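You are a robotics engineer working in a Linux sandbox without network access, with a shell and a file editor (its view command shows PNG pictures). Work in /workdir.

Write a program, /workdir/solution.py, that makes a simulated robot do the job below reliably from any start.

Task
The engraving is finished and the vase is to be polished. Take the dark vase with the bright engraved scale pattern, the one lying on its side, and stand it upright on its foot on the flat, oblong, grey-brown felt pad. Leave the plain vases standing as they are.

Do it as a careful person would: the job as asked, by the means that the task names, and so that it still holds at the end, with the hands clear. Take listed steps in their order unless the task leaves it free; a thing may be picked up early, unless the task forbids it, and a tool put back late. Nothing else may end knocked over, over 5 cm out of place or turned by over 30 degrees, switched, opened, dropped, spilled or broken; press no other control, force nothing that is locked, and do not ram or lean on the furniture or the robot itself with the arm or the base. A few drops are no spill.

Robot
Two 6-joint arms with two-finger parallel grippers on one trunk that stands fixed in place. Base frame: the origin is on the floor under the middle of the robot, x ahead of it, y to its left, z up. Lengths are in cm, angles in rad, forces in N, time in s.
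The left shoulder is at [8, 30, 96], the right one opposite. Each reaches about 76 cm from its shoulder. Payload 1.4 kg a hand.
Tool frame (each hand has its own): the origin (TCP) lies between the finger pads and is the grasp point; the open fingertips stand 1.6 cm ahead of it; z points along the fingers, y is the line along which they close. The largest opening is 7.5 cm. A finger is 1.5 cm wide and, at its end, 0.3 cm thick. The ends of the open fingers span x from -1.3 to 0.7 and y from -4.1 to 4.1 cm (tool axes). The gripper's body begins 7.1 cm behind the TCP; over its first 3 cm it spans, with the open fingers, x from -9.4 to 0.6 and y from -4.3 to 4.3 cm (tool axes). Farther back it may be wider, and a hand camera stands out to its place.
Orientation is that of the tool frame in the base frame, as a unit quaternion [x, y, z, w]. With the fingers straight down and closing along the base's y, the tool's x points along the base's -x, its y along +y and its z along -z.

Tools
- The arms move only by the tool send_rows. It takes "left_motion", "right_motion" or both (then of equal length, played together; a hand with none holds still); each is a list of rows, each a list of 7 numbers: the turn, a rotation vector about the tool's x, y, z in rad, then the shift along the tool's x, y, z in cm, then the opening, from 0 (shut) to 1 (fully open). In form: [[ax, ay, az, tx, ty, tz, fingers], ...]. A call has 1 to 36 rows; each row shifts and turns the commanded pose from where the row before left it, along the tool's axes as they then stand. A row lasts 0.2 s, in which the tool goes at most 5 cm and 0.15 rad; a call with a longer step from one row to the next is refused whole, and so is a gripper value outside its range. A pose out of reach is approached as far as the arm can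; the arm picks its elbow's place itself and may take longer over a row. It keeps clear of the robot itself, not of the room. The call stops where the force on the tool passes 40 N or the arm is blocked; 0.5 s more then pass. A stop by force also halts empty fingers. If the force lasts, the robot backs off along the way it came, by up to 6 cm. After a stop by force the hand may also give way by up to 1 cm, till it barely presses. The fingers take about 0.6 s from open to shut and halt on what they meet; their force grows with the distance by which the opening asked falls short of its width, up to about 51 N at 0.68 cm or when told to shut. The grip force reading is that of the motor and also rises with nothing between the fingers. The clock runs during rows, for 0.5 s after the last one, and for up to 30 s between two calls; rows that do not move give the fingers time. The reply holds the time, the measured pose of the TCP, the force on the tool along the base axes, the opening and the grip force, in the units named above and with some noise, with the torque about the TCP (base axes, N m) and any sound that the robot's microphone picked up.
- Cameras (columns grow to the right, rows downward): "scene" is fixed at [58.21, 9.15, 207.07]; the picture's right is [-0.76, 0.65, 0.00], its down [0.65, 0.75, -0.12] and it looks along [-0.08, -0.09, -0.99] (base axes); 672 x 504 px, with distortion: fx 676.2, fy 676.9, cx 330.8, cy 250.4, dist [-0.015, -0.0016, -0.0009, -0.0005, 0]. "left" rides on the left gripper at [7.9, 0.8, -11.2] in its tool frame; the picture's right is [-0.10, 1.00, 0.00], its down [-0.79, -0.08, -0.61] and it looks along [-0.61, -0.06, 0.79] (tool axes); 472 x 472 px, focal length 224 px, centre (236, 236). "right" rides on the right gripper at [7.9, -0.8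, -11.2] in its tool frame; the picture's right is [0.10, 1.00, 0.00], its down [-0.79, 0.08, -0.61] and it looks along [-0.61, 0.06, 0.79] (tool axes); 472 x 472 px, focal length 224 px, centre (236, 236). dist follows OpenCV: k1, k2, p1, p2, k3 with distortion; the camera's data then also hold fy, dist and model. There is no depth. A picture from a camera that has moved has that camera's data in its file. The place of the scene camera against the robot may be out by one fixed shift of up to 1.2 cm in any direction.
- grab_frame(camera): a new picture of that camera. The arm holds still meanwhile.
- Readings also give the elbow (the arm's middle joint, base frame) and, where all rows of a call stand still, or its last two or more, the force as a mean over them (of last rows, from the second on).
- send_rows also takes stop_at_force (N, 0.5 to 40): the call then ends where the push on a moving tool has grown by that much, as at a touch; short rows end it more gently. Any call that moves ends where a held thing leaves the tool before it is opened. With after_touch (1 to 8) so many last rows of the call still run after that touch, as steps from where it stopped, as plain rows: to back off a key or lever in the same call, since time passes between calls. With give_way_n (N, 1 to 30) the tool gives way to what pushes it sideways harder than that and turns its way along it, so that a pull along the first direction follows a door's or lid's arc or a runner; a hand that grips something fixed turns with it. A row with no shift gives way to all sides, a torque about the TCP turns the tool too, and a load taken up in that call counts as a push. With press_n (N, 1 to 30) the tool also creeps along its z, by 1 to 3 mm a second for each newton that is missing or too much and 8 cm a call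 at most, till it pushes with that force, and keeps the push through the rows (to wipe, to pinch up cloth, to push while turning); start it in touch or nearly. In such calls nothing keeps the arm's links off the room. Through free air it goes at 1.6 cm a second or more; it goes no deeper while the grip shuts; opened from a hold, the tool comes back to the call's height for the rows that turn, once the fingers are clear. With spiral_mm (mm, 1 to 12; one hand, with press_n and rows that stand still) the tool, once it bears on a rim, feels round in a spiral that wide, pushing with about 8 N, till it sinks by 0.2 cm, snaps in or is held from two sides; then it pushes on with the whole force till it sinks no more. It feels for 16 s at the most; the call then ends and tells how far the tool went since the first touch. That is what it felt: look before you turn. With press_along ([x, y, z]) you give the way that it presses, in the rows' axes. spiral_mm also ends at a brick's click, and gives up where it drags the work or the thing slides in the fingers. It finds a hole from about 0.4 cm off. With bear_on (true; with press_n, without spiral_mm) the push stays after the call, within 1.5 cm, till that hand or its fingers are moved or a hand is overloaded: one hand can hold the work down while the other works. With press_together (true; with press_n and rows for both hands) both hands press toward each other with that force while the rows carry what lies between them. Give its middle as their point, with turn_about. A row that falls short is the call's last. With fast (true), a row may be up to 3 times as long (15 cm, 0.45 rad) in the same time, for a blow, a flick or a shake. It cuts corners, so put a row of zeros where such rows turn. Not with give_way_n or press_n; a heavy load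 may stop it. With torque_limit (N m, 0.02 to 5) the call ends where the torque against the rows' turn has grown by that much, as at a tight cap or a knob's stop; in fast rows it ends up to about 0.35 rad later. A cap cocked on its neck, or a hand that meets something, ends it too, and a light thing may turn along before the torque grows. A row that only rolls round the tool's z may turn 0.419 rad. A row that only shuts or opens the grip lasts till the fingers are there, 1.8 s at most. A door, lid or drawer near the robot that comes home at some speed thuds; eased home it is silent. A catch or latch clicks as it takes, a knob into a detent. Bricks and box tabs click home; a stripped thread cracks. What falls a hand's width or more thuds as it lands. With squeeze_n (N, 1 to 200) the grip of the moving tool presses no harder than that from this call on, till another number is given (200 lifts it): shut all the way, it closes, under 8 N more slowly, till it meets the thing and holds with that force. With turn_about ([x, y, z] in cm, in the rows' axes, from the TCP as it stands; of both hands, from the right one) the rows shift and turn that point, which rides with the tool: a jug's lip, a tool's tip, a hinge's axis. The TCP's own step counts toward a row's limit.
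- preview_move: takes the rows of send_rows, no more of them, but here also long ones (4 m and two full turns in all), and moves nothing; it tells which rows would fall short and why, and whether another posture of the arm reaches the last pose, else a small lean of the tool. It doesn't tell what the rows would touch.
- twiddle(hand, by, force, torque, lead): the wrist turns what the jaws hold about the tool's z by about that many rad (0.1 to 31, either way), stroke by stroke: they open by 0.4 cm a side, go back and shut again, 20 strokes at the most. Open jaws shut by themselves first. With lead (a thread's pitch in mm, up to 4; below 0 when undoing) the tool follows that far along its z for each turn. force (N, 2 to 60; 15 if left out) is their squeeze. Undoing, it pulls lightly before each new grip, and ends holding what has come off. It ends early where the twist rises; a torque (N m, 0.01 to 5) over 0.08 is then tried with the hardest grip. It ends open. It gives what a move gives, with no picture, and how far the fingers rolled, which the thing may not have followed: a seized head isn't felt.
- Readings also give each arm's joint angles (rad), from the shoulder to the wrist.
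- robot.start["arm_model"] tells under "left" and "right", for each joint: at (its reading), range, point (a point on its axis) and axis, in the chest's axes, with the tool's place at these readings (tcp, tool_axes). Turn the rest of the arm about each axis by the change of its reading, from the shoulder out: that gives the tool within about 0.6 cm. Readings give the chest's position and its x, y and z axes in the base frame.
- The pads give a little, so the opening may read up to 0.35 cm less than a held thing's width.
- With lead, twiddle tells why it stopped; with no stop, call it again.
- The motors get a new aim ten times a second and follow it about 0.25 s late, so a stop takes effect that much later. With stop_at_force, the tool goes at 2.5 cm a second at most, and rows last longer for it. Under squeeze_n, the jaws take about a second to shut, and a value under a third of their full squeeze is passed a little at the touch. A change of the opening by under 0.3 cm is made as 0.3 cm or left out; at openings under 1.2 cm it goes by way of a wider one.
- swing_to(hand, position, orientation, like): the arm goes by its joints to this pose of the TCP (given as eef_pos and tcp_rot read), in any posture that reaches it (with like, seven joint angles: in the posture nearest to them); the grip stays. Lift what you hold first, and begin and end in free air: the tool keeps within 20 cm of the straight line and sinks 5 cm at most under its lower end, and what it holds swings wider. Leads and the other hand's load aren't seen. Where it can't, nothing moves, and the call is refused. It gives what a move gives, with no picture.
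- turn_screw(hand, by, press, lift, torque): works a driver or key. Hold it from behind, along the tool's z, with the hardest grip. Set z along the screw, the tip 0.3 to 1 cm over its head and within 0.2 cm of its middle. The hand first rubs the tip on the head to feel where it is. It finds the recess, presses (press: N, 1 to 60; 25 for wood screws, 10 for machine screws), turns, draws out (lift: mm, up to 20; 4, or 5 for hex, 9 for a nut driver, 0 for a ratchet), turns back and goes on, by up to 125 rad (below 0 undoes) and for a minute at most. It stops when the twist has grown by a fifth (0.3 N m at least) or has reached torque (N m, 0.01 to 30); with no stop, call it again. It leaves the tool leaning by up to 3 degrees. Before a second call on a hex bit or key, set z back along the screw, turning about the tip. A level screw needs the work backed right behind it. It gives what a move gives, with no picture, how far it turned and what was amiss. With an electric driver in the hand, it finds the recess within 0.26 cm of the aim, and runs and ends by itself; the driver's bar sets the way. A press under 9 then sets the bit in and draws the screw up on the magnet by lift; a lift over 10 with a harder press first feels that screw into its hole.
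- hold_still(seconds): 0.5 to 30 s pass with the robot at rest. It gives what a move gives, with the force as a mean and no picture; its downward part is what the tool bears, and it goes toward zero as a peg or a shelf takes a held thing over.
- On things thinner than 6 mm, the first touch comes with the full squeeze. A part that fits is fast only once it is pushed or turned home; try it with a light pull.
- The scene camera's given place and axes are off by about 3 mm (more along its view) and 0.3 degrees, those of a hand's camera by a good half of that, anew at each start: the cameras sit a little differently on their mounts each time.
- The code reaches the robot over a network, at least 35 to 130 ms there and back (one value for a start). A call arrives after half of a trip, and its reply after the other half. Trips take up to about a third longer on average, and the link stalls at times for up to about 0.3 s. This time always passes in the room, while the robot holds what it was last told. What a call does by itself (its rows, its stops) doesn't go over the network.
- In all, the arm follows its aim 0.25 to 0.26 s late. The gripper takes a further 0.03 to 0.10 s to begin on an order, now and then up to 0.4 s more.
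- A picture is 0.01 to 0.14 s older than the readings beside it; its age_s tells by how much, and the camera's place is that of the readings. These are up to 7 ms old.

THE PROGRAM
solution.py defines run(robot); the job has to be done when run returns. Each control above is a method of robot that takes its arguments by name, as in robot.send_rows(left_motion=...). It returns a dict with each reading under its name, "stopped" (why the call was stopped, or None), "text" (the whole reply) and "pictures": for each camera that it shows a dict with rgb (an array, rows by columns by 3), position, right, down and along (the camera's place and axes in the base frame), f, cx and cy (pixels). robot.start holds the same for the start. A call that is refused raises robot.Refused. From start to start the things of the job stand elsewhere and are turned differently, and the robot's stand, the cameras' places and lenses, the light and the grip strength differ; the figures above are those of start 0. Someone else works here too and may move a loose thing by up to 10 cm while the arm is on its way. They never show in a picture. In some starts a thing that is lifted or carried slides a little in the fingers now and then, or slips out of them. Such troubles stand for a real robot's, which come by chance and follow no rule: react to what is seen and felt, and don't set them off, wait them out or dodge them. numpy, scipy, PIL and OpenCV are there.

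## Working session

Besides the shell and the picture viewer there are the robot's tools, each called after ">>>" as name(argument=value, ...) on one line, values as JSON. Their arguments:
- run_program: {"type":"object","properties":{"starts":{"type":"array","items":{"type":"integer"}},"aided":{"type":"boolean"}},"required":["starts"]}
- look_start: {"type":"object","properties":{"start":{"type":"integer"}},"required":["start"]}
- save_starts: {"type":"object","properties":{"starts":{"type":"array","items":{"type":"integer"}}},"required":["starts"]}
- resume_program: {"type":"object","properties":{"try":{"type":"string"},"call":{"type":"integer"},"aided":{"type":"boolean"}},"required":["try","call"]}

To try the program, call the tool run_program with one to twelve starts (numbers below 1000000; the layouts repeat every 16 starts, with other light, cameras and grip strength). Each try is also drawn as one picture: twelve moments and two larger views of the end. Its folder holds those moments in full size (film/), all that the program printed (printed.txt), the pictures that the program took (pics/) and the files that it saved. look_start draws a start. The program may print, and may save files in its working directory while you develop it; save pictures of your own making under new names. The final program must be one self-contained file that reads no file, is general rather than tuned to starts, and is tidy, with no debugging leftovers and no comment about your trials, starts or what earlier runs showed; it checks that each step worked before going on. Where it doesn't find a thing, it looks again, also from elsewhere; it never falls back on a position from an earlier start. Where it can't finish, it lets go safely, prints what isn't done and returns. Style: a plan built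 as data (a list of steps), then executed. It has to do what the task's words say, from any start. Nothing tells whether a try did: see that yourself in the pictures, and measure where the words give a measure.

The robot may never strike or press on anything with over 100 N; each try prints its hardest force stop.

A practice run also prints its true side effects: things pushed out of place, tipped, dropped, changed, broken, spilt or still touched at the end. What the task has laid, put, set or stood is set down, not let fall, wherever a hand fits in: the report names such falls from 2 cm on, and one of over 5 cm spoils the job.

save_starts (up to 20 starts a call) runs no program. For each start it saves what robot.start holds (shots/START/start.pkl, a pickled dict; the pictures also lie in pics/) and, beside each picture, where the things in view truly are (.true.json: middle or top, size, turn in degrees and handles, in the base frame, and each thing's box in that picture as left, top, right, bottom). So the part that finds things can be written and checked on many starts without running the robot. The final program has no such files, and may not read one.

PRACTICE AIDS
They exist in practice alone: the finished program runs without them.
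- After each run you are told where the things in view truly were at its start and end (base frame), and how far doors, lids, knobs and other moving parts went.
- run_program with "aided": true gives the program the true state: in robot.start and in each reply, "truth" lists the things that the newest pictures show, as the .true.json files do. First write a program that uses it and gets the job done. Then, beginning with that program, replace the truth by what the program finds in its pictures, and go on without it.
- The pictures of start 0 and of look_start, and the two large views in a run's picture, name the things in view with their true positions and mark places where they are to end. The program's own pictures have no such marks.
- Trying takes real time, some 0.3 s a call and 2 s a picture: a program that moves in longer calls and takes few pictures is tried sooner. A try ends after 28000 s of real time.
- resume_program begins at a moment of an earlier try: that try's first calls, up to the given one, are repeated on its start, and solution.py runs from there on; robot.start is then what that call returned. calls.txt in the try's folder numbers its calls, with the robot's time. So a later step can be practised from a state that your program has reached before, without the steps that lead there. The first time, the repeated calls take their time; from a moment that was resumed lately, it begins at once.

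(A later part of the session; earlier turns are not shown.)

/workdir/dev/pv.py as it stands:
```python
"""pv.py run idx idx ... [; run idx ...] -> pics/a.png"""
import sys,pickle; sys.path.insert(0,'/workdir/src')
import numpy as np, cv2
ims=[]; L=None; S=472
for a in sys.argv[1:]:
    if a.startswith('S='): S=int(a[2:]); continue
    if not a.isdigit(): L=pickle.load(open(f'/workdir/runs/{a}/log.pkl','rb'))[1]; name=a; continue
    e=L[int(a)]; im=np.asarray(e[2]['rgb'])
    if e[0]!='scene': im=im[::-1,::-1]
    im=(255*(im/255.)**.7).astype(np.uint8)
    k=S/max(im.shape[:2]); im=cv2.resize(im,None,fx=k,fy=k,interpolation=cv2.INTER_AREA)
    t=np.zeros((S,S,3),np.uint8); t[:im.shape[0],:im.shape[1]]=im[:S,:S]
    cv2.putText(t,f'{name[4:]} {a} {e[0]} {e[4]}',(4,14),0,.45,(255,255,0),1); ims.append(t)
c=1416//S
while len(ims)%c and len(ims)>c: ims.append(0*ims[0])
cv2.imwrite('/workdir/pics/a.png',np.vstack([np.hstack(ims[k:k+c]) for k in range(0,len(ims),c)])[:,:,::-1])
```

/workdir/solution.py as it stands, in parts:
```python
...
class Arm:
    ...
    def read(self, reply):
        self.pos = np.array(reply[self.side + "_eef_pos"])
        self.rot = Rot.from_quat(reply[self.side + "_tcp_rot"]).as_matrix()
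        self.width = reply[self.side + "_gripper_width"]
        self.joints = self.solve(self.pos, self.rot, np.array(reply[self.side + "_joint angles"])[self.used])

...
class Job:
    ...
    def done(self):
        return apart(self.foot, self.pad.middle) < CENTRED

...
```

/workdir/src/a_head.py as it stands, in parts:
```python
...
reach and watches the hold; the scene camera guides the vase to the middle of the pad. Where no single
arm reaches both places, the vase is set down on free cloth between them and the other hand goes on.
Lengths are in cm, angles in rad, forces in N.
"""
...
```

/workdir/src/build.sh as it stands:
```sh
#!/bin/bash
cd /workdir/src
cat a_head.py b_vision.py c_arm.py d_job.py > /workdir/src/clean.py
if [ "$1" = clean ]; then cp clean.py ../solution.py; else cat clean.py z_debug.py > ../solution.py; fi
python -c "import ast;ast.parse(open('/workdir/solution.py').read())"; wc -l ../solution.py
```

```bash
cd /workdir; for s in 37 45; do echo "--------- $s"; sed -n '/== grip/,$p' runs/016_start$s/debug.txt | grep -v 'spot\|r 25.0\|fit \|mouth\|dest\|pad 0' | awk '/== face/{skip=1} /== grip/{skip=0} !skip' | cut -c1-165; done
```

```text
--------- 37
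== grip
    fingers 0.00 5.02 [ 61.4    2.21 101.34]
      pic 9 right TRUE [61.4, 2.1, 92.3] tilt 0 z 72.1 pad [65.1, -19.8, 73.1]
      held h 28.54 neck [ 0.    0.1  -0.02] axis [ 0.33 -0.28]
      pic 10 scene TRUE [61.4, 2.1, 92.3] tilt 0 z 72.1 pad [65.1, -19.8, 73.1]
== lift
    t32.1 r to [ 61.4    2.21 101.34] r 64.1 err [ 0.1  -0.07  0.43] rot [ 0.1 -0.7  0.1] strain [ 0 14 -6 -1 -5 -5] load 7.7 borne 7.7 w 5.02 elb 1.65/1.65
    t34.9 r to [ 61.29   2.1  105.94] r 63.9 err [0.23 0.34 1.75] rot [-0.4 -3.1 -0.4] strain [  0 -11  13  46  -1   2] load 8.7 borne 7.0 w 4.47 elb 1.57/1.57
      pic 11 right TRUE [60.0, 1.6, 92.6] tilt 4 z 72.0 pad [65.1, -19.8, 73.1]
      held h 34.19 neck [-0.1   0.18 -0.78] axis [-0.46  7.2 ]
>>> Could not lift the vase: it has slipped and needs a new grip.
== set_down
    t38.5 r to [ 60.34   1.87 106.75] r 63.0 err [ 0.03 -0.06  0.81] rot [-0.  -1.1  0. ] strain [ 5 -6 19 35  6 -5] load 8.7 borne 7.3 w 4.47 elb 1.68/1.68
    t40.1 r to [ 60.34   1.87 106.55] r 63.0 err [-0.01 -0.05  0.88] rot [ 0.3 -1.4 -0. ] strain [ 3 19 21 49  0 -4] load 8.7 borne 6.5 w 4.47 elb 1.69/1.69
    t42.9 r to [ 60.33   1.86 107.4 ] r 63.0 err [ 0.16 -0.09 -0.28] rot [ 0.   0.2 -0.1] strain [  0 -18  -7  12  -1   2] load 0.0 borne -0.2 w 4.47 elb 1.66/1.66
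== let_go
    fingers 0.66 4.96 [ 60.48   1.82 107.05]
    fingers 1.00 7.45 [ 60.48   1.83 107.05]
== withdraw
    t50.3 r to [ 53.61  -2.22 107.36] r 55.1 err [ 0.01 -0.08 -0.32] rot [0.1 0.2 0.1] strain [ -1 -15   1  17  -4  -5] load 0.0 borne -0.5 w 7.45 elb 1.97/1.97
    t55.3 r to [ 43.25  -8.33 114.  ] r 43.1 err [-0.32 -0.21  0.11] rot [-0.1 -0.  -0.2] strain [  5  -1 -16  12   8  -1] load 0.0 borne -0.2 w 7.45 elb 1.62/1.61
== survey
      pic 12 left TRUE [59.5, 1.3, 92.4] tilt 2 z 72.0 pad [65.1, -19.8, 73.1]
      pic 13 right TRUE [59.5, 1.3, 92.4] tilt 2 z 72.0 pad [65.1, -19.8, 73.1]
      pic 14 scene TRUE [59.5, 1.3, 92.4] tilt 2 z 72.0 pad [65.1, -19.8, 73.1]
== grip
    fingers 0.00 4.93 [ 59.89   1.42 101.55]
      pic 21 right TRUE [59.5, 1.3, 92.4] tilt 2 z 72.0 pad [65.1, -19.8, 73.1]
      held h 28.68 neck [-0.    0.15 -0.16] axis [0.22 1.62]
      pic 22 scene TRUE [59.5, 1.3, 92.4] tilt 2 z 72.0 pad [65.1, -19.8, 73.1]
== lift
    t85.8 r to [ 59.89   1.42 101.55] r 62.4 err [ 0.06 -0.03  0.42] rot [ 0.1 -0.7 -0. ] strain [-1 14 -4 -2  0 -2] load 7.7 borne 7.7 w 4.93 elb 1.75/1.75
    t88.2 r to [ 59.76   1.27 106.15] r 62.2 err [ 0.08 -0.01 -0.68] rot [0.2 0.5 0.1] strain [ -3 -20 -12  14  -6  -3] load 8.7 borne 8.5 w 5.45 elb 1.69/1.69
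      pic 23 right TRUE [60.1, 1.4, 93.6] tilt 2 z 73.2 pad [65.1, -19.8, 73.1]
      held h 30.90 neck [0.01 0.11 0.27] axis [1.72 1.78]
    t91.8 r to [ 59.88   0.44 108.38] r 61.9 err [-0.01  0.12  0.2 ] rot [-0.2 -0.3  0.1] strain [ -4 -20  -9  18  -4   2] load 8.7 borne 8.3 w 5.45 elb 1.66/1.66
      pic 24 right TRUE [60.1, 1.1, 96.7] tilt 0 z 76.5 pad [65.1, -19.8, 73.1]
      held h 30.89 neck [0.01 0.1  0.32] axis [1.66 1.75]
== carry
    t94.9 r to [ 60.83  -3.37 108.37] r 61.0 err [ 0.06 -0.04  0.22] rot [ 0.2 -0.3 -0.3] strain [ -5 -20  10   1  -1   1] load 8.7 borne 8.7 w 5.45 elb 1.70/1.70
      pic 25 right TRUE [61.2, -3.0, 96.8] tilt 1 z 76.5 pad [65.1, -19.8, 73.1]
      held h 30.91 neck [0.01 0.13 0.3 ] axis [1.85 2.07]
      pic 26 scene TRUE [61.2, -3.0, 96.8] tilt 1 z 76.5 pad [65.1, -19.8, 73.1]
    t98.5 r to [ 62.02  -7.9  108.39] r 60.2 err [ 0.02 -0.01  0.11] rot [ 0.  -0.2  0.1] strain [ -4 -19  11  -8  -4   3] load 8.7 borne 9.0 w 5.45 elb 1.75/1.75
      pic 27 right TRUE [62.4, -7.5, 96.8] tilt 0 z 76.5 pad [65.1, -19.8, 73.1]
      held h 30.78 neck [0.02 0.13 0.41] axis [1.66 2.23]
      pic 28 scene TRUE [62.4, -7.5, 96.8] tilt 0 z 76.5 pad [65.1, -19.8, 73.1]
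    t102.1 r to [ 63.02 -11.98 108.26] r 59.8 err [ 0.04 -0.05  0.1 ] rot [-0.1 -0.1 -0.3] strain [ -3 -19  14 -12   0   1] load 8.7 borne 9.1 w 5.45 elb 1.77/1.77
      pic 29 right TRUE [63.5, -11.7, 96.7] tilt 1 z 76.4 pad [65.1, -19.8, 73.1]
      held h 30.88 neck [0.01 0.09 0.36] axis [1.61 1.9 ]
      pic 30 scene TRUE [63.5, -11.8, 96.7] tilt 1 z 76.4 pad [65.1, -19.8, 73.1]
    t105.8 r to [ 65.12 -15.6  108.35] r 60.9 err [-0.13 -0.09  0.22] rot [ 0.3 -0.4  0.2] strain [ -4  12 -11  17  -3   0] load 8.7 borne 8.1 w 5.45 elb 1.72/1.72
      pic 31 right TRUE [65.4, -15.4, 97.0] tilt 1 z 76.7 pad [65.1, -19.8, 73.1]
      held h 30.80 neck [0.01 0.12 0.39] axis [1.58 1.58]
      pic 32 scene TRUE [65.4, -15.4, 97.1] tilt 1 z 76.8 pad [65.1, -19.8, 73.1]
    t109.1 r to [ 64.82 -19.21 108.28] r 59.8 err [ 0.23 -0.13 -0.1 ] rot [-0.1  0.2 -0.2] strain [  0 -20  16  11   1  -1] load 8.7 borne 8.2 w 5.45 elb 1.76/1.76
      pic 33 right TRUE [65.3, -19.2, 96.6] tilt 0 z 76.4 pad [65.1, -19.8, 73.1]
      held h 30.75 neck [0.01 0.12 0.41] axis [1.35 0.98]
      pic 34 scene TRUE [65.3, -19.2, 96.6] tilt 0 z 76.4 pad [65.1, -19.8, 73.1]
== set_down
    t112.4 r to [ 65.26 -19.27 107.18] r 60.2 err [-0.19  0.07  0.65] rot [ 0.1 -0.6 -0.1] strain [  0  17  15 -11  -2  -2] load 8.7 borne 8.7 w 5.45 elb 1.76/1.76
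    t114.0 r to [ 65.26 -19.27 106.84] r 60.2 err [ 0.01 -0.03 -0.12] rot [-0.  -0.1  0.1] strain [-2 15 12 -4 -3  2] load 8.7 borne 8.6 w 5.45 elb 1.77/1.77
    t115.5 r to [ 65.26 -19.27 105.72] r 60.2 err [-0.02  0.09  0.29] rot [-0.2 -0.2 -0.1] strain [  2  18  15 -12   6  -3] load 8.7 borne 8.8 w 5.45 elb 1.79/1.79
    t117.1 r to [ 65.26 -19.27 105.01] r 60.2 err [ 0.07 -0.09  0.67] rot [ 0.2 -1.2  0.1] strain [-2 22 17  4  3  3] load 8.7 borne 8.2 w 5.45 elb 1.81/1.81
    t118.6 r to [ 65.26 -19.27 104.7 ] r 60.2 err [0.08 0.11 0.91] rot [ 0.  -1.4  0.1] strain [ 0 27 24 23 -8 -5] load 8.7 borne 7.3 w 5.45 elb 1.81/1.81
    t121.4 r to [ 65.26 -19.27 105.64] r 60.2 err [ 0.19  0.04 -0.3 ] rot [-0.1 -0.2 -0. ] strain [ -2 -24  -7  24  -2  -3] load 0.0 borne -0.6 w 5.45 elb 1.78/1.78
== let_go
    fingers 0.79 5.94 [ 65.46 -19.13 105.26]
    fingers 1.00 7.51 [ 65.47 -19.18 105.25]
== withdraw
    t129.1 r to [ 57.61 -20.65 106.29] r 52.5 err [ 0.    0.05 -0.11] rot [-0.2 -0.2 -0.2] strain [ -3 -14   3  20  -1  -1] load 0.0 borne -0.7 w 7.51 elb 2.03/2.03
    t133.6 r to [ 45.8  -22.75 114.  ] r 40.5 err [-0.24 -0.    0.02] rot [ 0.1  0.3 -0.2] strain [  0 -10  -6   9  -1  -3] load 0.0 borne -0.2 w 7.51 elb 1.69/1.69
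== survey
      pic 35 left TRUE [65.7, -19.1, 94.2] tilt 0 z 73.9 pad [65.1, -19.8, 73.1]
      pic 36 right TRUE [65.7, -19.1, 94.2] tilt 0 z 73.9 pad [65.1, -19.8, 73.1]
      pic 37 scene TRUE [65.7, -19.1, 94.2] tilt 0 z 73.9 pad [65.1, -19.8, 73.1]
>>> The engraved vase stands upright on the felt pad.
cpu 35.7 t 135.7
--------- 45
== grip
    fingers 0.00 5.3 [ 57.93  18.33 104.15]
      pic 9 right TRUE [58.7, 18.1, 92.3] tilt 0 z 72.1 pad [65.1, -14.8, 73.1]
      held h 29.25 neck [ 0.03 -0.04 -0.44] axis [ 0.16 -3.27]
      pic 10 scene TRUE [58.7, 18.1, 92.3] tilt 0 z 72.1 pad [65.1, -14.8, 73.1]
== lift
    t35.0 r to [ 57.93  18.33 104.15] r 70.9 err [ 0.07 -0.07  0.59] rot [-0.1 -0.8 -0. ] strain [ 3 17 -5 -2  2  4] load 7.7 borne 7.7 w 5.30 elb 1.13/1.13
    t37.9 r to [ 57.89  18.13 108.76] r 70.8 err [-0.21 -0.08  2.76] rot [-0.  -3.4  0.3] strain [ 1 15  5 35 -1 -1] load 8.7 borne 7.3 w 4.52 elb 1.03/1.03
      pic 11 right TRUE [59.5, 19.0, 92.6] tilt 4 z 71.9 pad [65.1, -14.8, 73.1]
      held h 35.81 neck [ 0.25 -0.07  2.04] axis [0.66 6.99]
>>> Could not lift the vase: it has slipped and needs a new grip.
== set_down
    t41.7 r to [ 56.14  16.55 110.46] r 68.4 err [0.08 0.01 0.81] rot [-0.1 -1.2 -0.1] strain [-2 -8 20 23 -2  6] load 8.7 borne 7.7 w 4.52 elb 1.28/1.28
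    t43.3 r to [ 56.14  16.55 110.32] r 68.4 err [-0.06  0.08  0.82] rot [-0.2 -1.8 -0.1] strain [ 2  2 21 53  5  8] load 8.7 borne 6.6 w 4.52 elb 1.29/1.29
    t46.0 r to [ 56.14  16.55 111.27] r 68.4 err [ 0.16  0.03 -0.57] rot [0.3 0.3 0.1] strain [ -3 -21 -10  17   0   2] load 0.0 borne -0.3 w 4.52 elb 1.25/1.25
== let_go
    fingers 0.67 5.03 [ 56.3   16.63 110.62]
    fingers 1.00 7.51 [ 56.28  16.65 110.62]
== withdraw
    t53.3 r to [ 50.43  11.27 110.67] r 60.6 err [-0.01  0.06 -0.55] rot [0.2 0.4 0. ] strain [ -5 -17   1  15  -8  -1] load 0.0 borne -0.4 w 7.51 elb 1.64/1.64
    t58.5 r to [ 41.63   3.16 114.  ] r 48.7 err [-0.16 -0.26  0.17] rot [-0.1  0.  -0. ] strain [  4  -8 -11   8   4  -3] load 0.0 borne -0.0 w 7.51 elb 1.39/1.39
== survey
      pic 12 left TRUE [58.9, 18.5, 92.3] tilt 0 z 72.0 pad [65.1, -14.8, 73.1]
      pic 13 right TRUE [58.9, 18.5, 92.3] tilt 0 z 72.0 pad [65.1, -14.8, 73.1]
      pic 14 scene TRUE [58.9, 18.5, 92.3] tilt 0 z 72.0 pad [65.1, -14.8, 73.1]
== grip
    fingers 0.00 5.27 [ 58.26  18.43 103.87]
      pic 21 right TRUE [58.9, 18.5, 92.3] tilt 0 z 72.1 pad [65.1, -14.8, 73.1]
      held h 28.91 neck [ 0.02 -0.06 -0.33] axis [ 0.14 -3.69]
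      pic 22 scene TRUE [58.9, 18.5, 92.3] tilt 0 z 72.1 pad [65.1, -14.8, 73.1]
== lift
    t92.3 r to [ 58.26  18.43 103.87] r 71.2 err [ 0.03 -0.03  0.59] rot [ 0.1 -0.8 -0.1] strain [-3 17 -5  2 -6  5] load 7.7 borne 7.6 w 5.27 elb 1.11/1.11
    t94.6 r to [ 58.21  18.28 108.48] r 71.1 err [ 0.21  0.08 -0.89] rot [0.1 0.1 0.2] strain [  0 -21 -17  32   1   2] load 8.7 borne 8.0 w 5.27 elb 1.02/1.02
    t96.0 r to [ 58.21  18.28 108.48] r 71.1 err [-0.08  0.17  0.17] rot [-0.  -0.2  0.1] strain [  0 -23  -9  29  -6  -5] load 8.7 borne 8.0 w 5.27 elb 1.01/1.01
      pic 23 right TRUE [59.0, 18.5, 96.2] tilt 0 z 76.0 pad [65.1, -14.8, 73.1]
      held h 28.92 neck [ 0.02 -0.08 -0.33] axis [ 0.35 -2.95]
== carry
    t99.9 r to [ 58.89  13.49 108.49] r 68.5 err [-0.15  0.16  0.11] rot [-0.3 -0.1  0.1] strain [ -5 -22   8   8  -3   2] load 8.7 borne 8.5 w 5.27 elb 1.25/1.25
      pic 24 right TRUE [59.4, 14.0, 96.3] tilt 1 z 76.1 pad [65.1, -14.8, 73.1]
      held h 28.89 neck [ 0.01 -0.06 -0.33] axis [ 0.3  -2.51]
      pic 25 scene TRUE [59.4, 14.0, 96.3] tilt 1 z 76.1 pad [65.1, -14.8, 73.1]
    t103.6 r to [ 59.51   8.83 108.46] r 66.1 err [ 0.19 -0.1   0.3 ] rot [ 0.1 -0.6 -0.2] strain [ -3 -24  13  -2   4  -1] load 8.7 borne 8.8 w 5.27 elb 1.42/1.42
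      pic 26 right TRUE [60.3, 9.2, 96.6] tilt 1 z 76.3 pad [65.1, -14.8, 73.1]
      held h 28.91 neck [ 0.01 -0.04 -0.43] axis [ 0.19 -1.99]
      pic 27 scene TRUE [60.3, 9.1, 96.6] tilt 1 z 76.3 pad [65.1, -14.8, 73.1]
    t107.5 r to [ 60.7    4.   108.48] r 64.4 err [ 0.07 -0.09  0.27] rot [ 0.  -0.6  0.1] strain [ -1 -23  13   0   0   1] load 8.7 borne 8.7 w 5.27 elb 1.54/1.54
      pic 28 right TRUE [61.5, 4.3, 96.7] tilt 1 z 76.3 pad [65.1, -14.8, 73.1]
      held h 28.85 neck [ 0.01 -0.09 -0.32] axis [ 0.16 -1.48]
      pic 29 scene TRUE [61.5, 4.3, 96.7] tilt 1 z 76.3 pad [65.1, -14.8, 73.1]
    t111.3 r to [ 61.76  -0.87 108.42] r 62.9 err [-0.   -0.04  0.42] rot [ 0.  -0.5 -0.3] strain [ -3 -19  14  -6   3   2] load 8.7 borne 8.9 w 5.03 elb 1.63/1.63
      pic 30 right TRUE [62.3, -0.4, 96.9] tilt 1 z 76.6 pad [65.1, -14.8, 73.1]
      held h 28.86 neck [-0.    0.03 -0.29] axis [-0.49  0.09]
      pic 31 scene TRUE [62.3, -0.4, 96.9] tilt 1 z 76.6 pad [65.1, -14.8, 73.1]
    t115.2 r to [ 62.08  -5.86 108.42] r 61.0 err [0.05 0.17 0.28] rot [-0.2 -0.8 -0.1] strain [ -5 -22  18   4  -4  -3] load 8.7 borne 8.5 w 4.79 elb 1.74/1.75
      pic 32 right TRUE [62.7, -5.4, 96.6] tilt 3 z 76.1 pad [65.1, -14.8, 73.1]
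      held h 29.04 neck [ 0.   -0.02  0.02] axis [0.11 4.64]
    t118.2 r to [ 60.52  -6.74 108.58] r 59.3 err [-0.12 -0.04 -0.11] rot [ 0.1  0.1 -0. ] strain [ -6 -20  11  -7   2   5] load 8.7 borne 9.0 w 4.79 elb 1.89/1.89
      pic 33 right TRUE [61.6, -6.1, 96.5] tilt 0 z 76.2 pad [65.1, -14.8, 73.1]
      held h 29.05 neck [ 0.   -0.02  0.03] axis [-0.29  4.53]
      pic 34 scene TRUE [61.6, -6.1, 96.5] tilt 0 z 76.2 pad [65.1, -14.8, 73.1]
    t121.5 r to [ 62.11 -11.04 108.58] r 59.2 err [-0.09 -0.23  0.04] rot [-0.  -0.2 -0. ] strain [ -2  -4 -14  17   0  -3] load 8.7 borne 8.3 w 4.79 elb 1.89/1.89
      pic 35 right TRUE [63.4, -10.7, 96.7] tilt 1 z 76.4 pad [65.1, -14.8, 73.1]
      held h 29.03 neck [0.01 0.01 0.09] axis [0.4  4.89]
      pic 36 scene TRUE [63.4, -10.7, 96.7] tilt 1 z 76.4 pad [65.1, -14.8, 73.1]
    t125.1 r to [ 63.67 -15.14 108.55] r 59.6 err [-0.03 -0.06 -0.05] rot [ 0.1 -0.   0.1] strain [ -2  12 -18  21   3   3] load 8.7 borne 8.1 w 4.79 elb 1.87/1.87
      pic 37 right TRUE [65.0, -14.5, 96.7] tilt 1 z 76.4 pad [65.1, -14.8, 73.1]
      held h 29.05 neck [ 0.01 -0.06  0.07] axis [-0.35  4.95]
      pic 38 scene TRUE [65.0, -14.5, 96.7] tilt 1 z 76.4 pad [65.1, -14.8, 73.1]
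== set_down
    t128.5 r to [ 63.53 -14.79 107.5 ] r 59.5 err [ 0.07 -0.07  0.78] rot [ 0.1 -0.8  0.1] strain [ 4 19  9 -2  3 -6] load 8.7 borne 8.5 w 4.79 elb 1.88/1.88
    t130.1 r to [ 63.53 -14.79 107.28] r 59.5 err [0.03 0.17 0.09] rot [-0.2 -0.5  0. ] strain [ 2 14 10  1 -3 -6] load 8.7 borne 8.4 w 4.79 elb 1.89/1.89
    t131.6 r to [ 63.53 -14.79 106.37] r 59.5 err [ 0.   -0.17  0.1 ] rot [ 0.3 -0.4 -0.3] strain [-2 14  7 -1 -2 -2] load 8.7 borne 8.5 w 4.79 elb 1.91/1.91
    t133.2 r to [ 63.53 -14.79 105.47] r 59.5 err [-0.04  0.01  0.65] rot [-0.1 -0.9 -0. ] strain [ 3 21 11 -4 -4  5] load 8.7 borne 8.6 w 4.79 elb 1.92/1.92
    t134.7 r to [ 63.53 -14.79 105.12] r 59.5 err [ 0.05 -0.03  0.92] rot [-0.  -1.8 -0.1] strain [ 1 23 15 14 -1  6] load 8.7 borne 7.8 w 4.79 elb 1.92/1.92
    t137.5 r to [ 63.52 -14.8  106.06] r 59.5 err [ 0.07  0.15 -0.4 ] rot [-0.1 -0.4 -0.1] strain [  0 -27 -12  35  -5   5] load 0.0 borne -0.9 w 4.79 elb 1.91/1.91
== let_go
    fingers 0.71 5.27 [ 63.61 -14.71 105.56]
    fingers 1.00 7.48 [ 63.6  -14.69 105.56]
== withdraw
    t144.8 r to [ 55.96 -16.69 105.27] r 51.7 err [-0.03 -0.06 -0.22] rot [ 0.   0.2 -0. ] strain [ -2 -13   4  11  -3   0] load 0.0 borne -0.4 w 7.48 elb 2.22/2.22
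    t150.3 r to [ 44.33 -19.83 114.  ] r 39.7 err [-0.    0.06 -0.2 ] rot [0.2 0.  0.1] strain [ -1  12 -18  18  -2  -7] load 0.0 borne -0.6 w 7.48 elb 1.72/1.72
== survey
      pic 39 left TRUE [65.1, -14.4, 94.2] tilt 0 z 73.9 pad [65.0, -14.8, 73.1]
      pic 40 right TRUE [65.1, -14.4, 94.2] tilt 0 z 73.9 pad [65.0, -14.8, 73.1]
      pic 41 scene TRUE [65.1, -14.4, 94.2] tilt 0 z 73.9 pad [65.0, -14.8, 73.1]
>>> The engraved vase stands upright on the felt pad.
cpu 43.6 t 152.4
```

```bash
cd /workdir; python dev/pv.py 016_start37 2 14 12 13 15 21; cd src; ./build.sh clean; grep -c '_FK\|_print\|pickle' ../solution.py
```

```text
842 ../solution.py
0
```

View /workdir/pics/a.png

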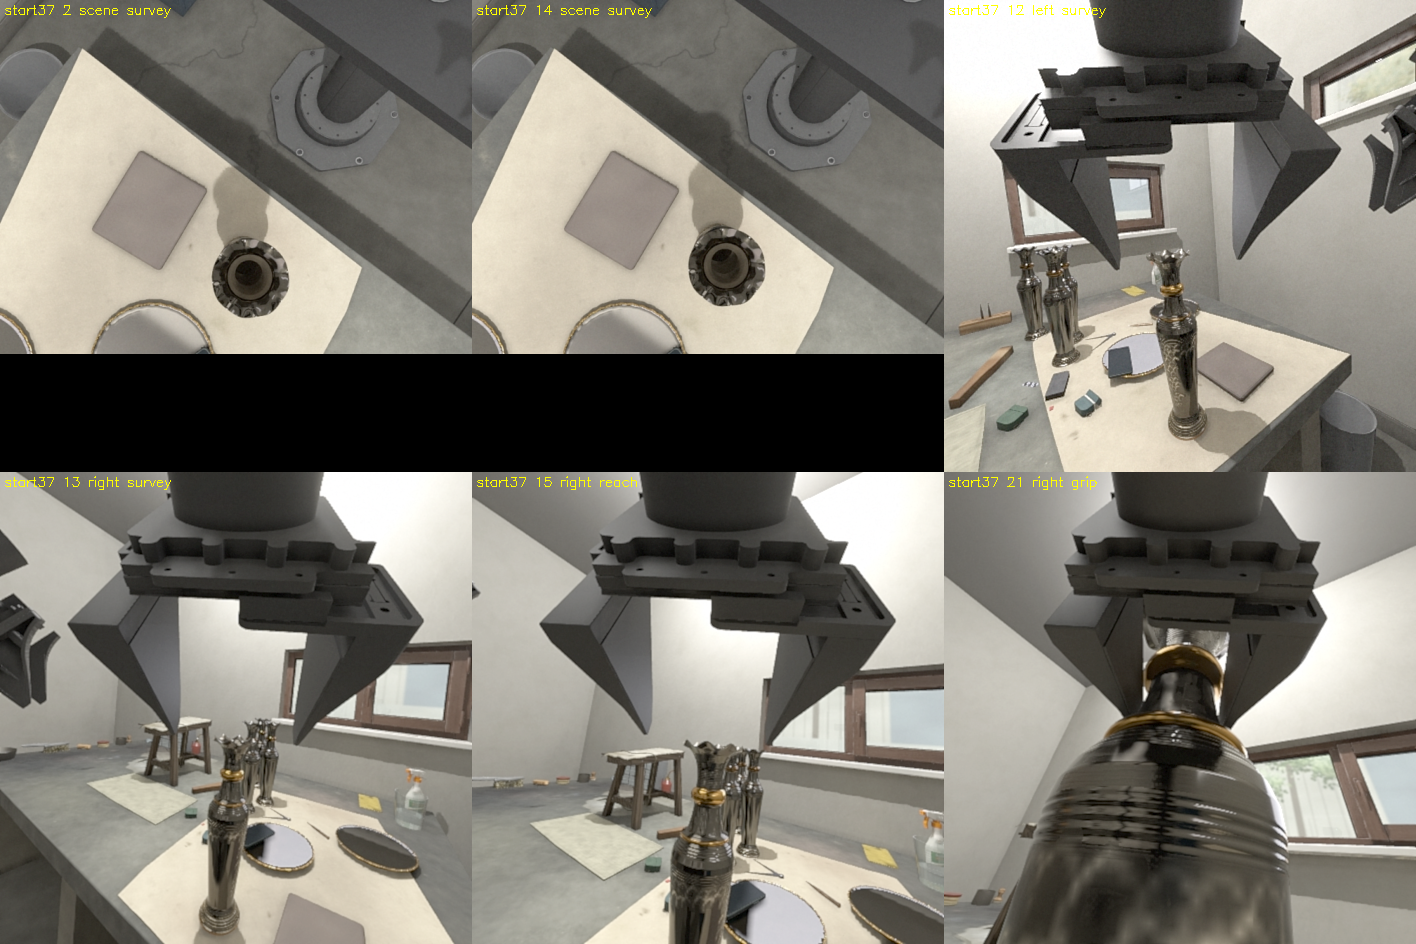

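```bash
cd /workdir/src && python - <<'E'
s=open('a_head.py').read()
a='''arm reaches both places, the vase is set down on free cloth between them and the other hand goes on.
'''
assert s.count(a)==1
s=s.replace(a,a+'''Only a standing vase is picked up; with one that lies on its side the job is reported as not done.
''')
open('a_head.py','w').write(s)
E
./build.sh clean; cd ..; python -m pyflakes solution.py 2>&1 | head; awk 'length>120' solution.py | wc -l; grep -n 'open(\|truth\|pickle\|print(' solution.py; head -12 solution.py; md5sum solution.py
```

```text
843 ../solution.py
python3.13: No module named pyflakes
0
825:            print(f"Could not {step.name}: {trouble}.")
839:            print("The engraved vase stands upright on the felt pad.")
843:    print("Not done: the engraved vase is not seen standing on the middle of the felt pad.")
"""Stands the engraved vase upright on the felt pad.

The vase is taken by its neck, under the gold bead, with a level hand. The hand's camera guides the
reach and watches the hold; the scene camera guides the vase to the middle of the pad. Where no single
arm reaches both places, the vase is set down on free cloth between them and the other hand goes on.
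Only a standing vase is picked up; with one that lies on its side the job is reported as not done.
Lengths are in cm, angles in rad, forces in N.
"""
from collections import namedtuple

import cv2
import numpy as np
79e689e2bfa14a5fd319fcc059cb9c6c  solution.py
```

>>> run_program(starts=[1008,1009,1010,1011,1012,1013,1014,1015,1016,1017,1018,1019])

```text
start 1008: the program ran to its end; ended at 104 s after 70 calls; force stops 0; side effects: none; picture: runs/017_start1008/film.png
truly, at the start (base frame, cm): engraved vase middle [59.8, 16.4, 92.3], turned -58.0 degrees; felt pad middle [65.1, -14.8, 73.1]; earphone case middle [78.3, 25.3, 73.2], turned -162.0 degrees; earphone case lid middle [79.2, 22.8, 73.7], turned to 28.0 degrees (shut 0.0, open 100.0)
truly, at the end (base frame, cm): engraved vase middle [64.1, -16.1, 94.2], turned -89.0 degrees; felt pad middle [65.1, -14.8, 73.1]
truly, parts that move: earphone case lid turns from 0 (shut) to 100 (open) degrees: 28 at the start, 28 to 28 on the way, 28 at the end
The engraved vase stands upright on the felt pad.

start 1009: the program ran to its end; ended at 163 s after 106 calls; force stops 0; side effects: none; picture: runs/017_start1009/film.png
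truly, at the start (base frame, cm): engraved vase middle [68.8, 21.3, 92.3], turned -85.0 degrees; felt pad middle [65.1, -19.8, 73.1]; earphone case middle [78.3, 20.3, 73.2], turned -162.0 degrees; earphone case lid middle [79.2, 17.8, 73.7], turned to 28.0 degrees (shut 0.0, open 100.0)
truly, at the end (base frame, cm): engraved vase middle [66.3, -19.6, 94.2], turned -119.0 degrees; felt pad middle [65.0, -19.8, 73.1]
truly, parts that move: earphone case lid turns from 0 (shut) to 100 (open) degrees: 28 at the start, 28 to 28 on the way, 28 at the end; earphone case ring turns from 0 (shut) to 75 (open) degrees: -0 at the start, -0 to -0 on the way, -0 at the end
The engraved vase stands upright on the felt pad.

start 1010: the program ran to its end; ended at 87 s after 58 calls; force stops 0; side effects: none; picture: runs/017_start1010/film.png
truly, at the start (base frame, cm): engraved vase middle [53.6, 7.7, 92.3], turned -86.0 degrees; felt pad middle [60.1, -19.8, 73.1]; earphone case middle [73.3, 20.3, 73.2], turned -162.0 degrees; earphone case lid middle [74.2, 17.8, 73.7], turned to 28.0 degrees (shut 0.0, open 100.0)
truly, at the end (base frame, cm): engraved vase middle [60.5, -18.6, 94.2], turned -113.0 degrees; felt pad middle [60.1, -19.8, 73.1]
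truly, parts that move: earphone case lid turns from 0 (shut) to 100 (open) degrees: 28 at the start, 28 to 28 on the way, 28 at the end
The engraved vase stands upright on the felt pad.

start 1011: the program ran to its end; ended at 88 s after 62 calls; force stops 0; side effects: none; picture: runs/017_start1011/film.png
truly, at the start (base frame, cm): engraved vase middle [57.8, 16.7, 92.3], turned 79.0 degrees; felt pad middle [65.1, -14.8, 73.1]; earphone case middle [78.3, 25.3, 73.2], turned -162.0 degrees; earphone case lid middle [79.2, 22.8, 73.7], turned to 28.0 degrees (shut 0.0, open 100.0)
truly, at the end (base frame, cm): engraved vase middle [65.6, -14.5, 94.2], turned 52.0 degrees; felt pad middle [65.1, -14.8, 73.1]
truly, parts that move: earphone case lid turns from 0 (shut) to 100 (open) degrees: 28 at the start, 28 to 28 on the way, 28 at the end
The engraved vase stands upright on the felt pad.

start 1012: the program ran to its end; ended at 102 s after 73 calls; force stops 0; side effects: none; picture: runs/017_start1012/film.png
truly, at the start (base frame, cm): engraved vase middle [52.5, 12.6, 92.3], turned 59.0 degrees; felt pad middle [60.1, -19.8, 73.1]; earphone case middle [73.3, 20.3, 73.2], turned -162.0 degrees; earphone case lid middle [74.2, 17.8, 73.7], turned to 28.0 degrees (shut 0.0, open 100.0)
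truly, at the end (base frame, cm): engraved vase middle [59.8, -19.5, 94.2], turned 25.0 degrees; felt pad middle [60.0, -19.8, 73.1]
truly, parts that move: earphone case lid turns from 0 (shut) to 100 (open) degrees: 28 at the start, 28 to 28 on the way, 28 at the end
The engraved vase stands upright on the felt pad.

start 1013: the program ran to its end; ended at 86 s after 57 calls; force stops 0; side effects: none; picture: runs/017_start1013/film.png
truly, at the start (base frame, cm): engraved vase middle [61.5, 2.1, 92.3], turned -68.0 degrees; felt pad middle [65.1, -19.8, 73.1]; earphone case middle [78.3, 20.3, 73.2], turned -162.0 degrees; earphone case lid middle [79.2, 17.8, 73.7], turned to 28.0 degrees (shut 0.0, open 100.0)
truly, at the end (base frame, cm): engraved vase middle [65.6, -19.8, 94.2], turned -87.0 degrees; felt pad middle [65.1, -19.8, 73.1]
truly, parts that move: earphone case lid turns from 0 (shut) to 100 (open) degrees: 28 at the start, 28 to 28 on the way, 28 at the end
The engraved vase stands upright on the felt pad.

start 1014: the program ran to its end; ended at 92 s after 61 calls; force stops 0; side effects: none; picture: runs/017_start1014/film.png
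truly, at the start (base frame, cm): engraved vase middle [61.4, 5.6, 92.3], turned -105.0 degrees; felt pad middle [65.1, -14.8, 73.1]; earphone case ring middle [75.1, 24.9, 72.9], turned to -0.0 degrees (shut 0.0, open 75.0); earphone case middle [78.3, 25.3, 73.2], turned -162.0 degrees; earphone case lid middle [79.2, 22.8, 73.7], turned to 28.0 degrees (shut 0.0, open 100.0)
truly, at the end (base frame, cm): engraved vase middle [66.1, -14.9, 94.2], turned -124.0 degrees; felt pad middle [65.1, -14.8, 73.1]
truly, parts that move: earphone case ring turns from 0 (shut) to 75 (open) degrees: -0 at the start, -0 to -0 on the way, -0 at the end; earphone case lid turns from 0 (shut) to 100 (open) degrees: 28 at the start, 28 to 28 on the way, 28 at the end
The engraved vase stands upright on the felt pad.

start 1015: the program ran to its end; ended at 94 s after 58 calls; force stops 0; side effects: none; picture: runs/017_start1015/film.png
truly, at the start (base frame, cm): engraved vase middle [69.0, 8.7, 92.3], turned 126.0 degrees; felt pad middle [65.1, -14.8, 73.1]; earphone case middle [78.3, 25.3, 73.2], turned -162.0 degrees; earphone case lid middle [79.2, 22.8, 73.7], turned to 28.0 degrees (shut 0.0, open 100.0)
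truly, at the end (base frame, cm): engraved vase middle [64.6, -14.3, 94.2], turned 106.0 degrees; felt pad middle [65.0, -14.8, 73.1]
truly, parts that move: earphone case lid turns from 0 (shut) to 100 (open) degrees: 28 at the start, 28 to 28 on the way, 28 at the end
The engraved vase stands upright on the felt pad.

start 1016: the program ran to its end; ended at 94 s after 62 calls; force stops 0; side effects: none; picture: runs/017_start1016/film.png
truly, at the start (base frame, cm): engraved vase middle [63.8, 10.3, 92.3], turned 47.0 degrees; felt pad middle [70.1, -14.8, 73.1]
truly, at the end (base frame, cm): engraved vase middle [70.2, -14.2, 94.2], turned 25.0 degrees; felt pad middle [70.1, -14.8, 73.1]
truly, parts that move: earphone case lid turns from 0 (shut) to 100 (open) degrees: 28 at the start, 28 to 28 on the way, 28 at the end
The engraved vase stands upright on the felt pad.

start 1017: the program ran to its end; ended at 107 s after 74 calls; force stops 0; side effects: none; picture: runs/017_start1017/film.png
truly, at the start (base frame, cm): engraved vase middle [75.9, 14.3, 92.3], turned -91.0 degrees; felt pad middle [70.1, -9.8, 73.1]
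truly, at the end (base frame, cm): engraved vase middle [68.9, -8.5, 94.2], turned -109.0 degrees; felt pad middle [70.1, -9.8, 73.1]
truly, parts that move: earphone case lid turns from 0 (shut) to 100 (open) degrees: 28 at the start, 28 to 28 on the way, 28 at the end; earphone case lid turns from 0 (shut) to 100 (open) degrees: 28 at the start, 28 to 28 on the way, 28 at the end; earphone case lid turns from 0 (shut) to 100 (open) degrees: -0 at the start, -0 to -0 on the way, -0 at the end
The engraved vase stands upright on the felt pad.

start 1018: the program ran to its end; ended at 154 s after 106 calls; force stops 0; side effects: none; picture: runs/017_start1018/film.png
truly, at the start (base frame, cm): engraved vase middle [66.7, 21.9, 92.3], turned -87.0 degrees; felt pad middle [65.1, -14.8, 73.1]; earphone case ring middle [75.1, 24.9, 72.9], turned to -0.0 degrees (shut 0.0, open 75.0); earphone case middle [78.3, 25.4, 73.2], turned -162.0 degrees; earphone case lid middle [79.2, 22.8, 73.7], turned to 28.0 degrees (shut 0.0, open 100.0)
truly, at the end (base frame, cm): engraved vase middle [65.6, -14.4, 94.2], turned -118.0 degrees; felt pad middle [65.1, -14.8, 73.1]
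truly, parts that move: earphone case ring turns from 0 (shut) to 75 (open) degrees: -0 at the start, -0 to -0 on the way, -0 at the end; earphone case lid turns from 0 (shut) to 100 (open) degrees: 28 at the start, 28 to 28 on the way, 28 at the end
The engraved vase stands upright on the felt pad.

start 1019: the program ran to its end; ended at 121 s after 82 calls; force stops 0; side effects: none; picture: runs/017_start1019/film.png
truly, at the start (base frame, cm): engraved vase middle [61.3, 32.2, 92.3], turned 37.0 degrees; felt pad middle [65.1, -9.8, 73.1]; earphone case middle [78.3, 30.3, 73.2], turned -162.0 degrees; earphone case lid middle [79.2, 27.8, 73.7], turned to 28.0 degrees (shut 0.0, open 100.0)
truly, at the end (base frame, cm): engraved vase middle [65.2, -10.5, 94.2], turned 0.0 degrees; felt pad middle [65.1, -9.8, 73.1]
truly, parts that move: earphone case lid turns from 0 (shut) to 100 (open) degrees: 28 at the start, 28 to 28 on the way, 28 at the end; earphone case lid turns from 0 (shut) to 100 (open) degrees: 28 at the start, 28 to 28 on the way, 28 at the end; earphone case lid turns from 0 (shut) to 100 (open) degrees: -0 at the start, -0 to -0 on the way, -0 at the end
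The engraved vase stands upright on the felt pad.
```

```bash
cd /workdir; md5sum solution.py runs/017_start1008/solution.py; ls runs | tail -3; ls runs/017_start1008 runs/017_start1008/film; cat > dev/ends.py <<'E'
"""ends.py pattern: the two large end views of each run -> pics/ends.png"""
import sys,glob,cv2,numpy as np
ims=[]
for f in sorted(glob.glob(f'/workdir/runs/{sys.argv[1]}/film.png')):
    im=cv2.imread(f)[600:]
    im=np.hstack([im[:,50:590],im[:,760:1160]])
    im=cv2.resize(im,(620,264),interpolation=cv2.INTER_AREA)
    cv2.putText(im,f.split('/')[-2][4:],(4,16),0,.55,(0,255,255),2); ims.append(im)
while len(ims)%3: ims.append(0*ims[0])
cv2.imwrite('/workdir/pics/ends.png',np.vstack([np.hstack(ims[k:k+3]) for k in range(0,len(ims),3)]))
E
python dev/ends.py '017_*'; head -20 runs/017_start1018/calls.txt
```

```text
79e689e2bfa14a5fd319fcc059cb9c6c  solution.py
79e689e2bfa14a5fd319fcc059cb9c6c  runs/017_start1008/solution.py
017_start1017
017_start1018
017_start1019
runs/017_start1008:
calls.txt
film
film.png
pics
printed.txt
solution.py

runs/017_start1008/film:
00_0s.png
01_13s.png
02_27s.png
03_36s.png
04_48s.png
05_55s.png
06_59s.png
07_66s.png
08_73s.png
09_87s.png
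10_101s.png
11_104s.png
1 1.3 s swing_to
2 2.6 s swing_to
3 2.7 s grab_frame
4 2.7 s grab_frame
5 4.1 s grab_frame
6 6.3 s swing_to
7 7.3 s swing_to
8 7.4 s grab_frame
9 11.9 s send_rows
10 11.9 s grab_frame
11 15.7 s send_rows
12 15.7 s grab_frame
13 18.7 s send_rows
14 18.7 s grab_frame
15 21.6 s send_rows
16 21.7 s grab_frame
17 24.8 s send_rows
18 24.9 s grab_frame
19 28.0 s send_rows
20 28.1 s grab_frame
```

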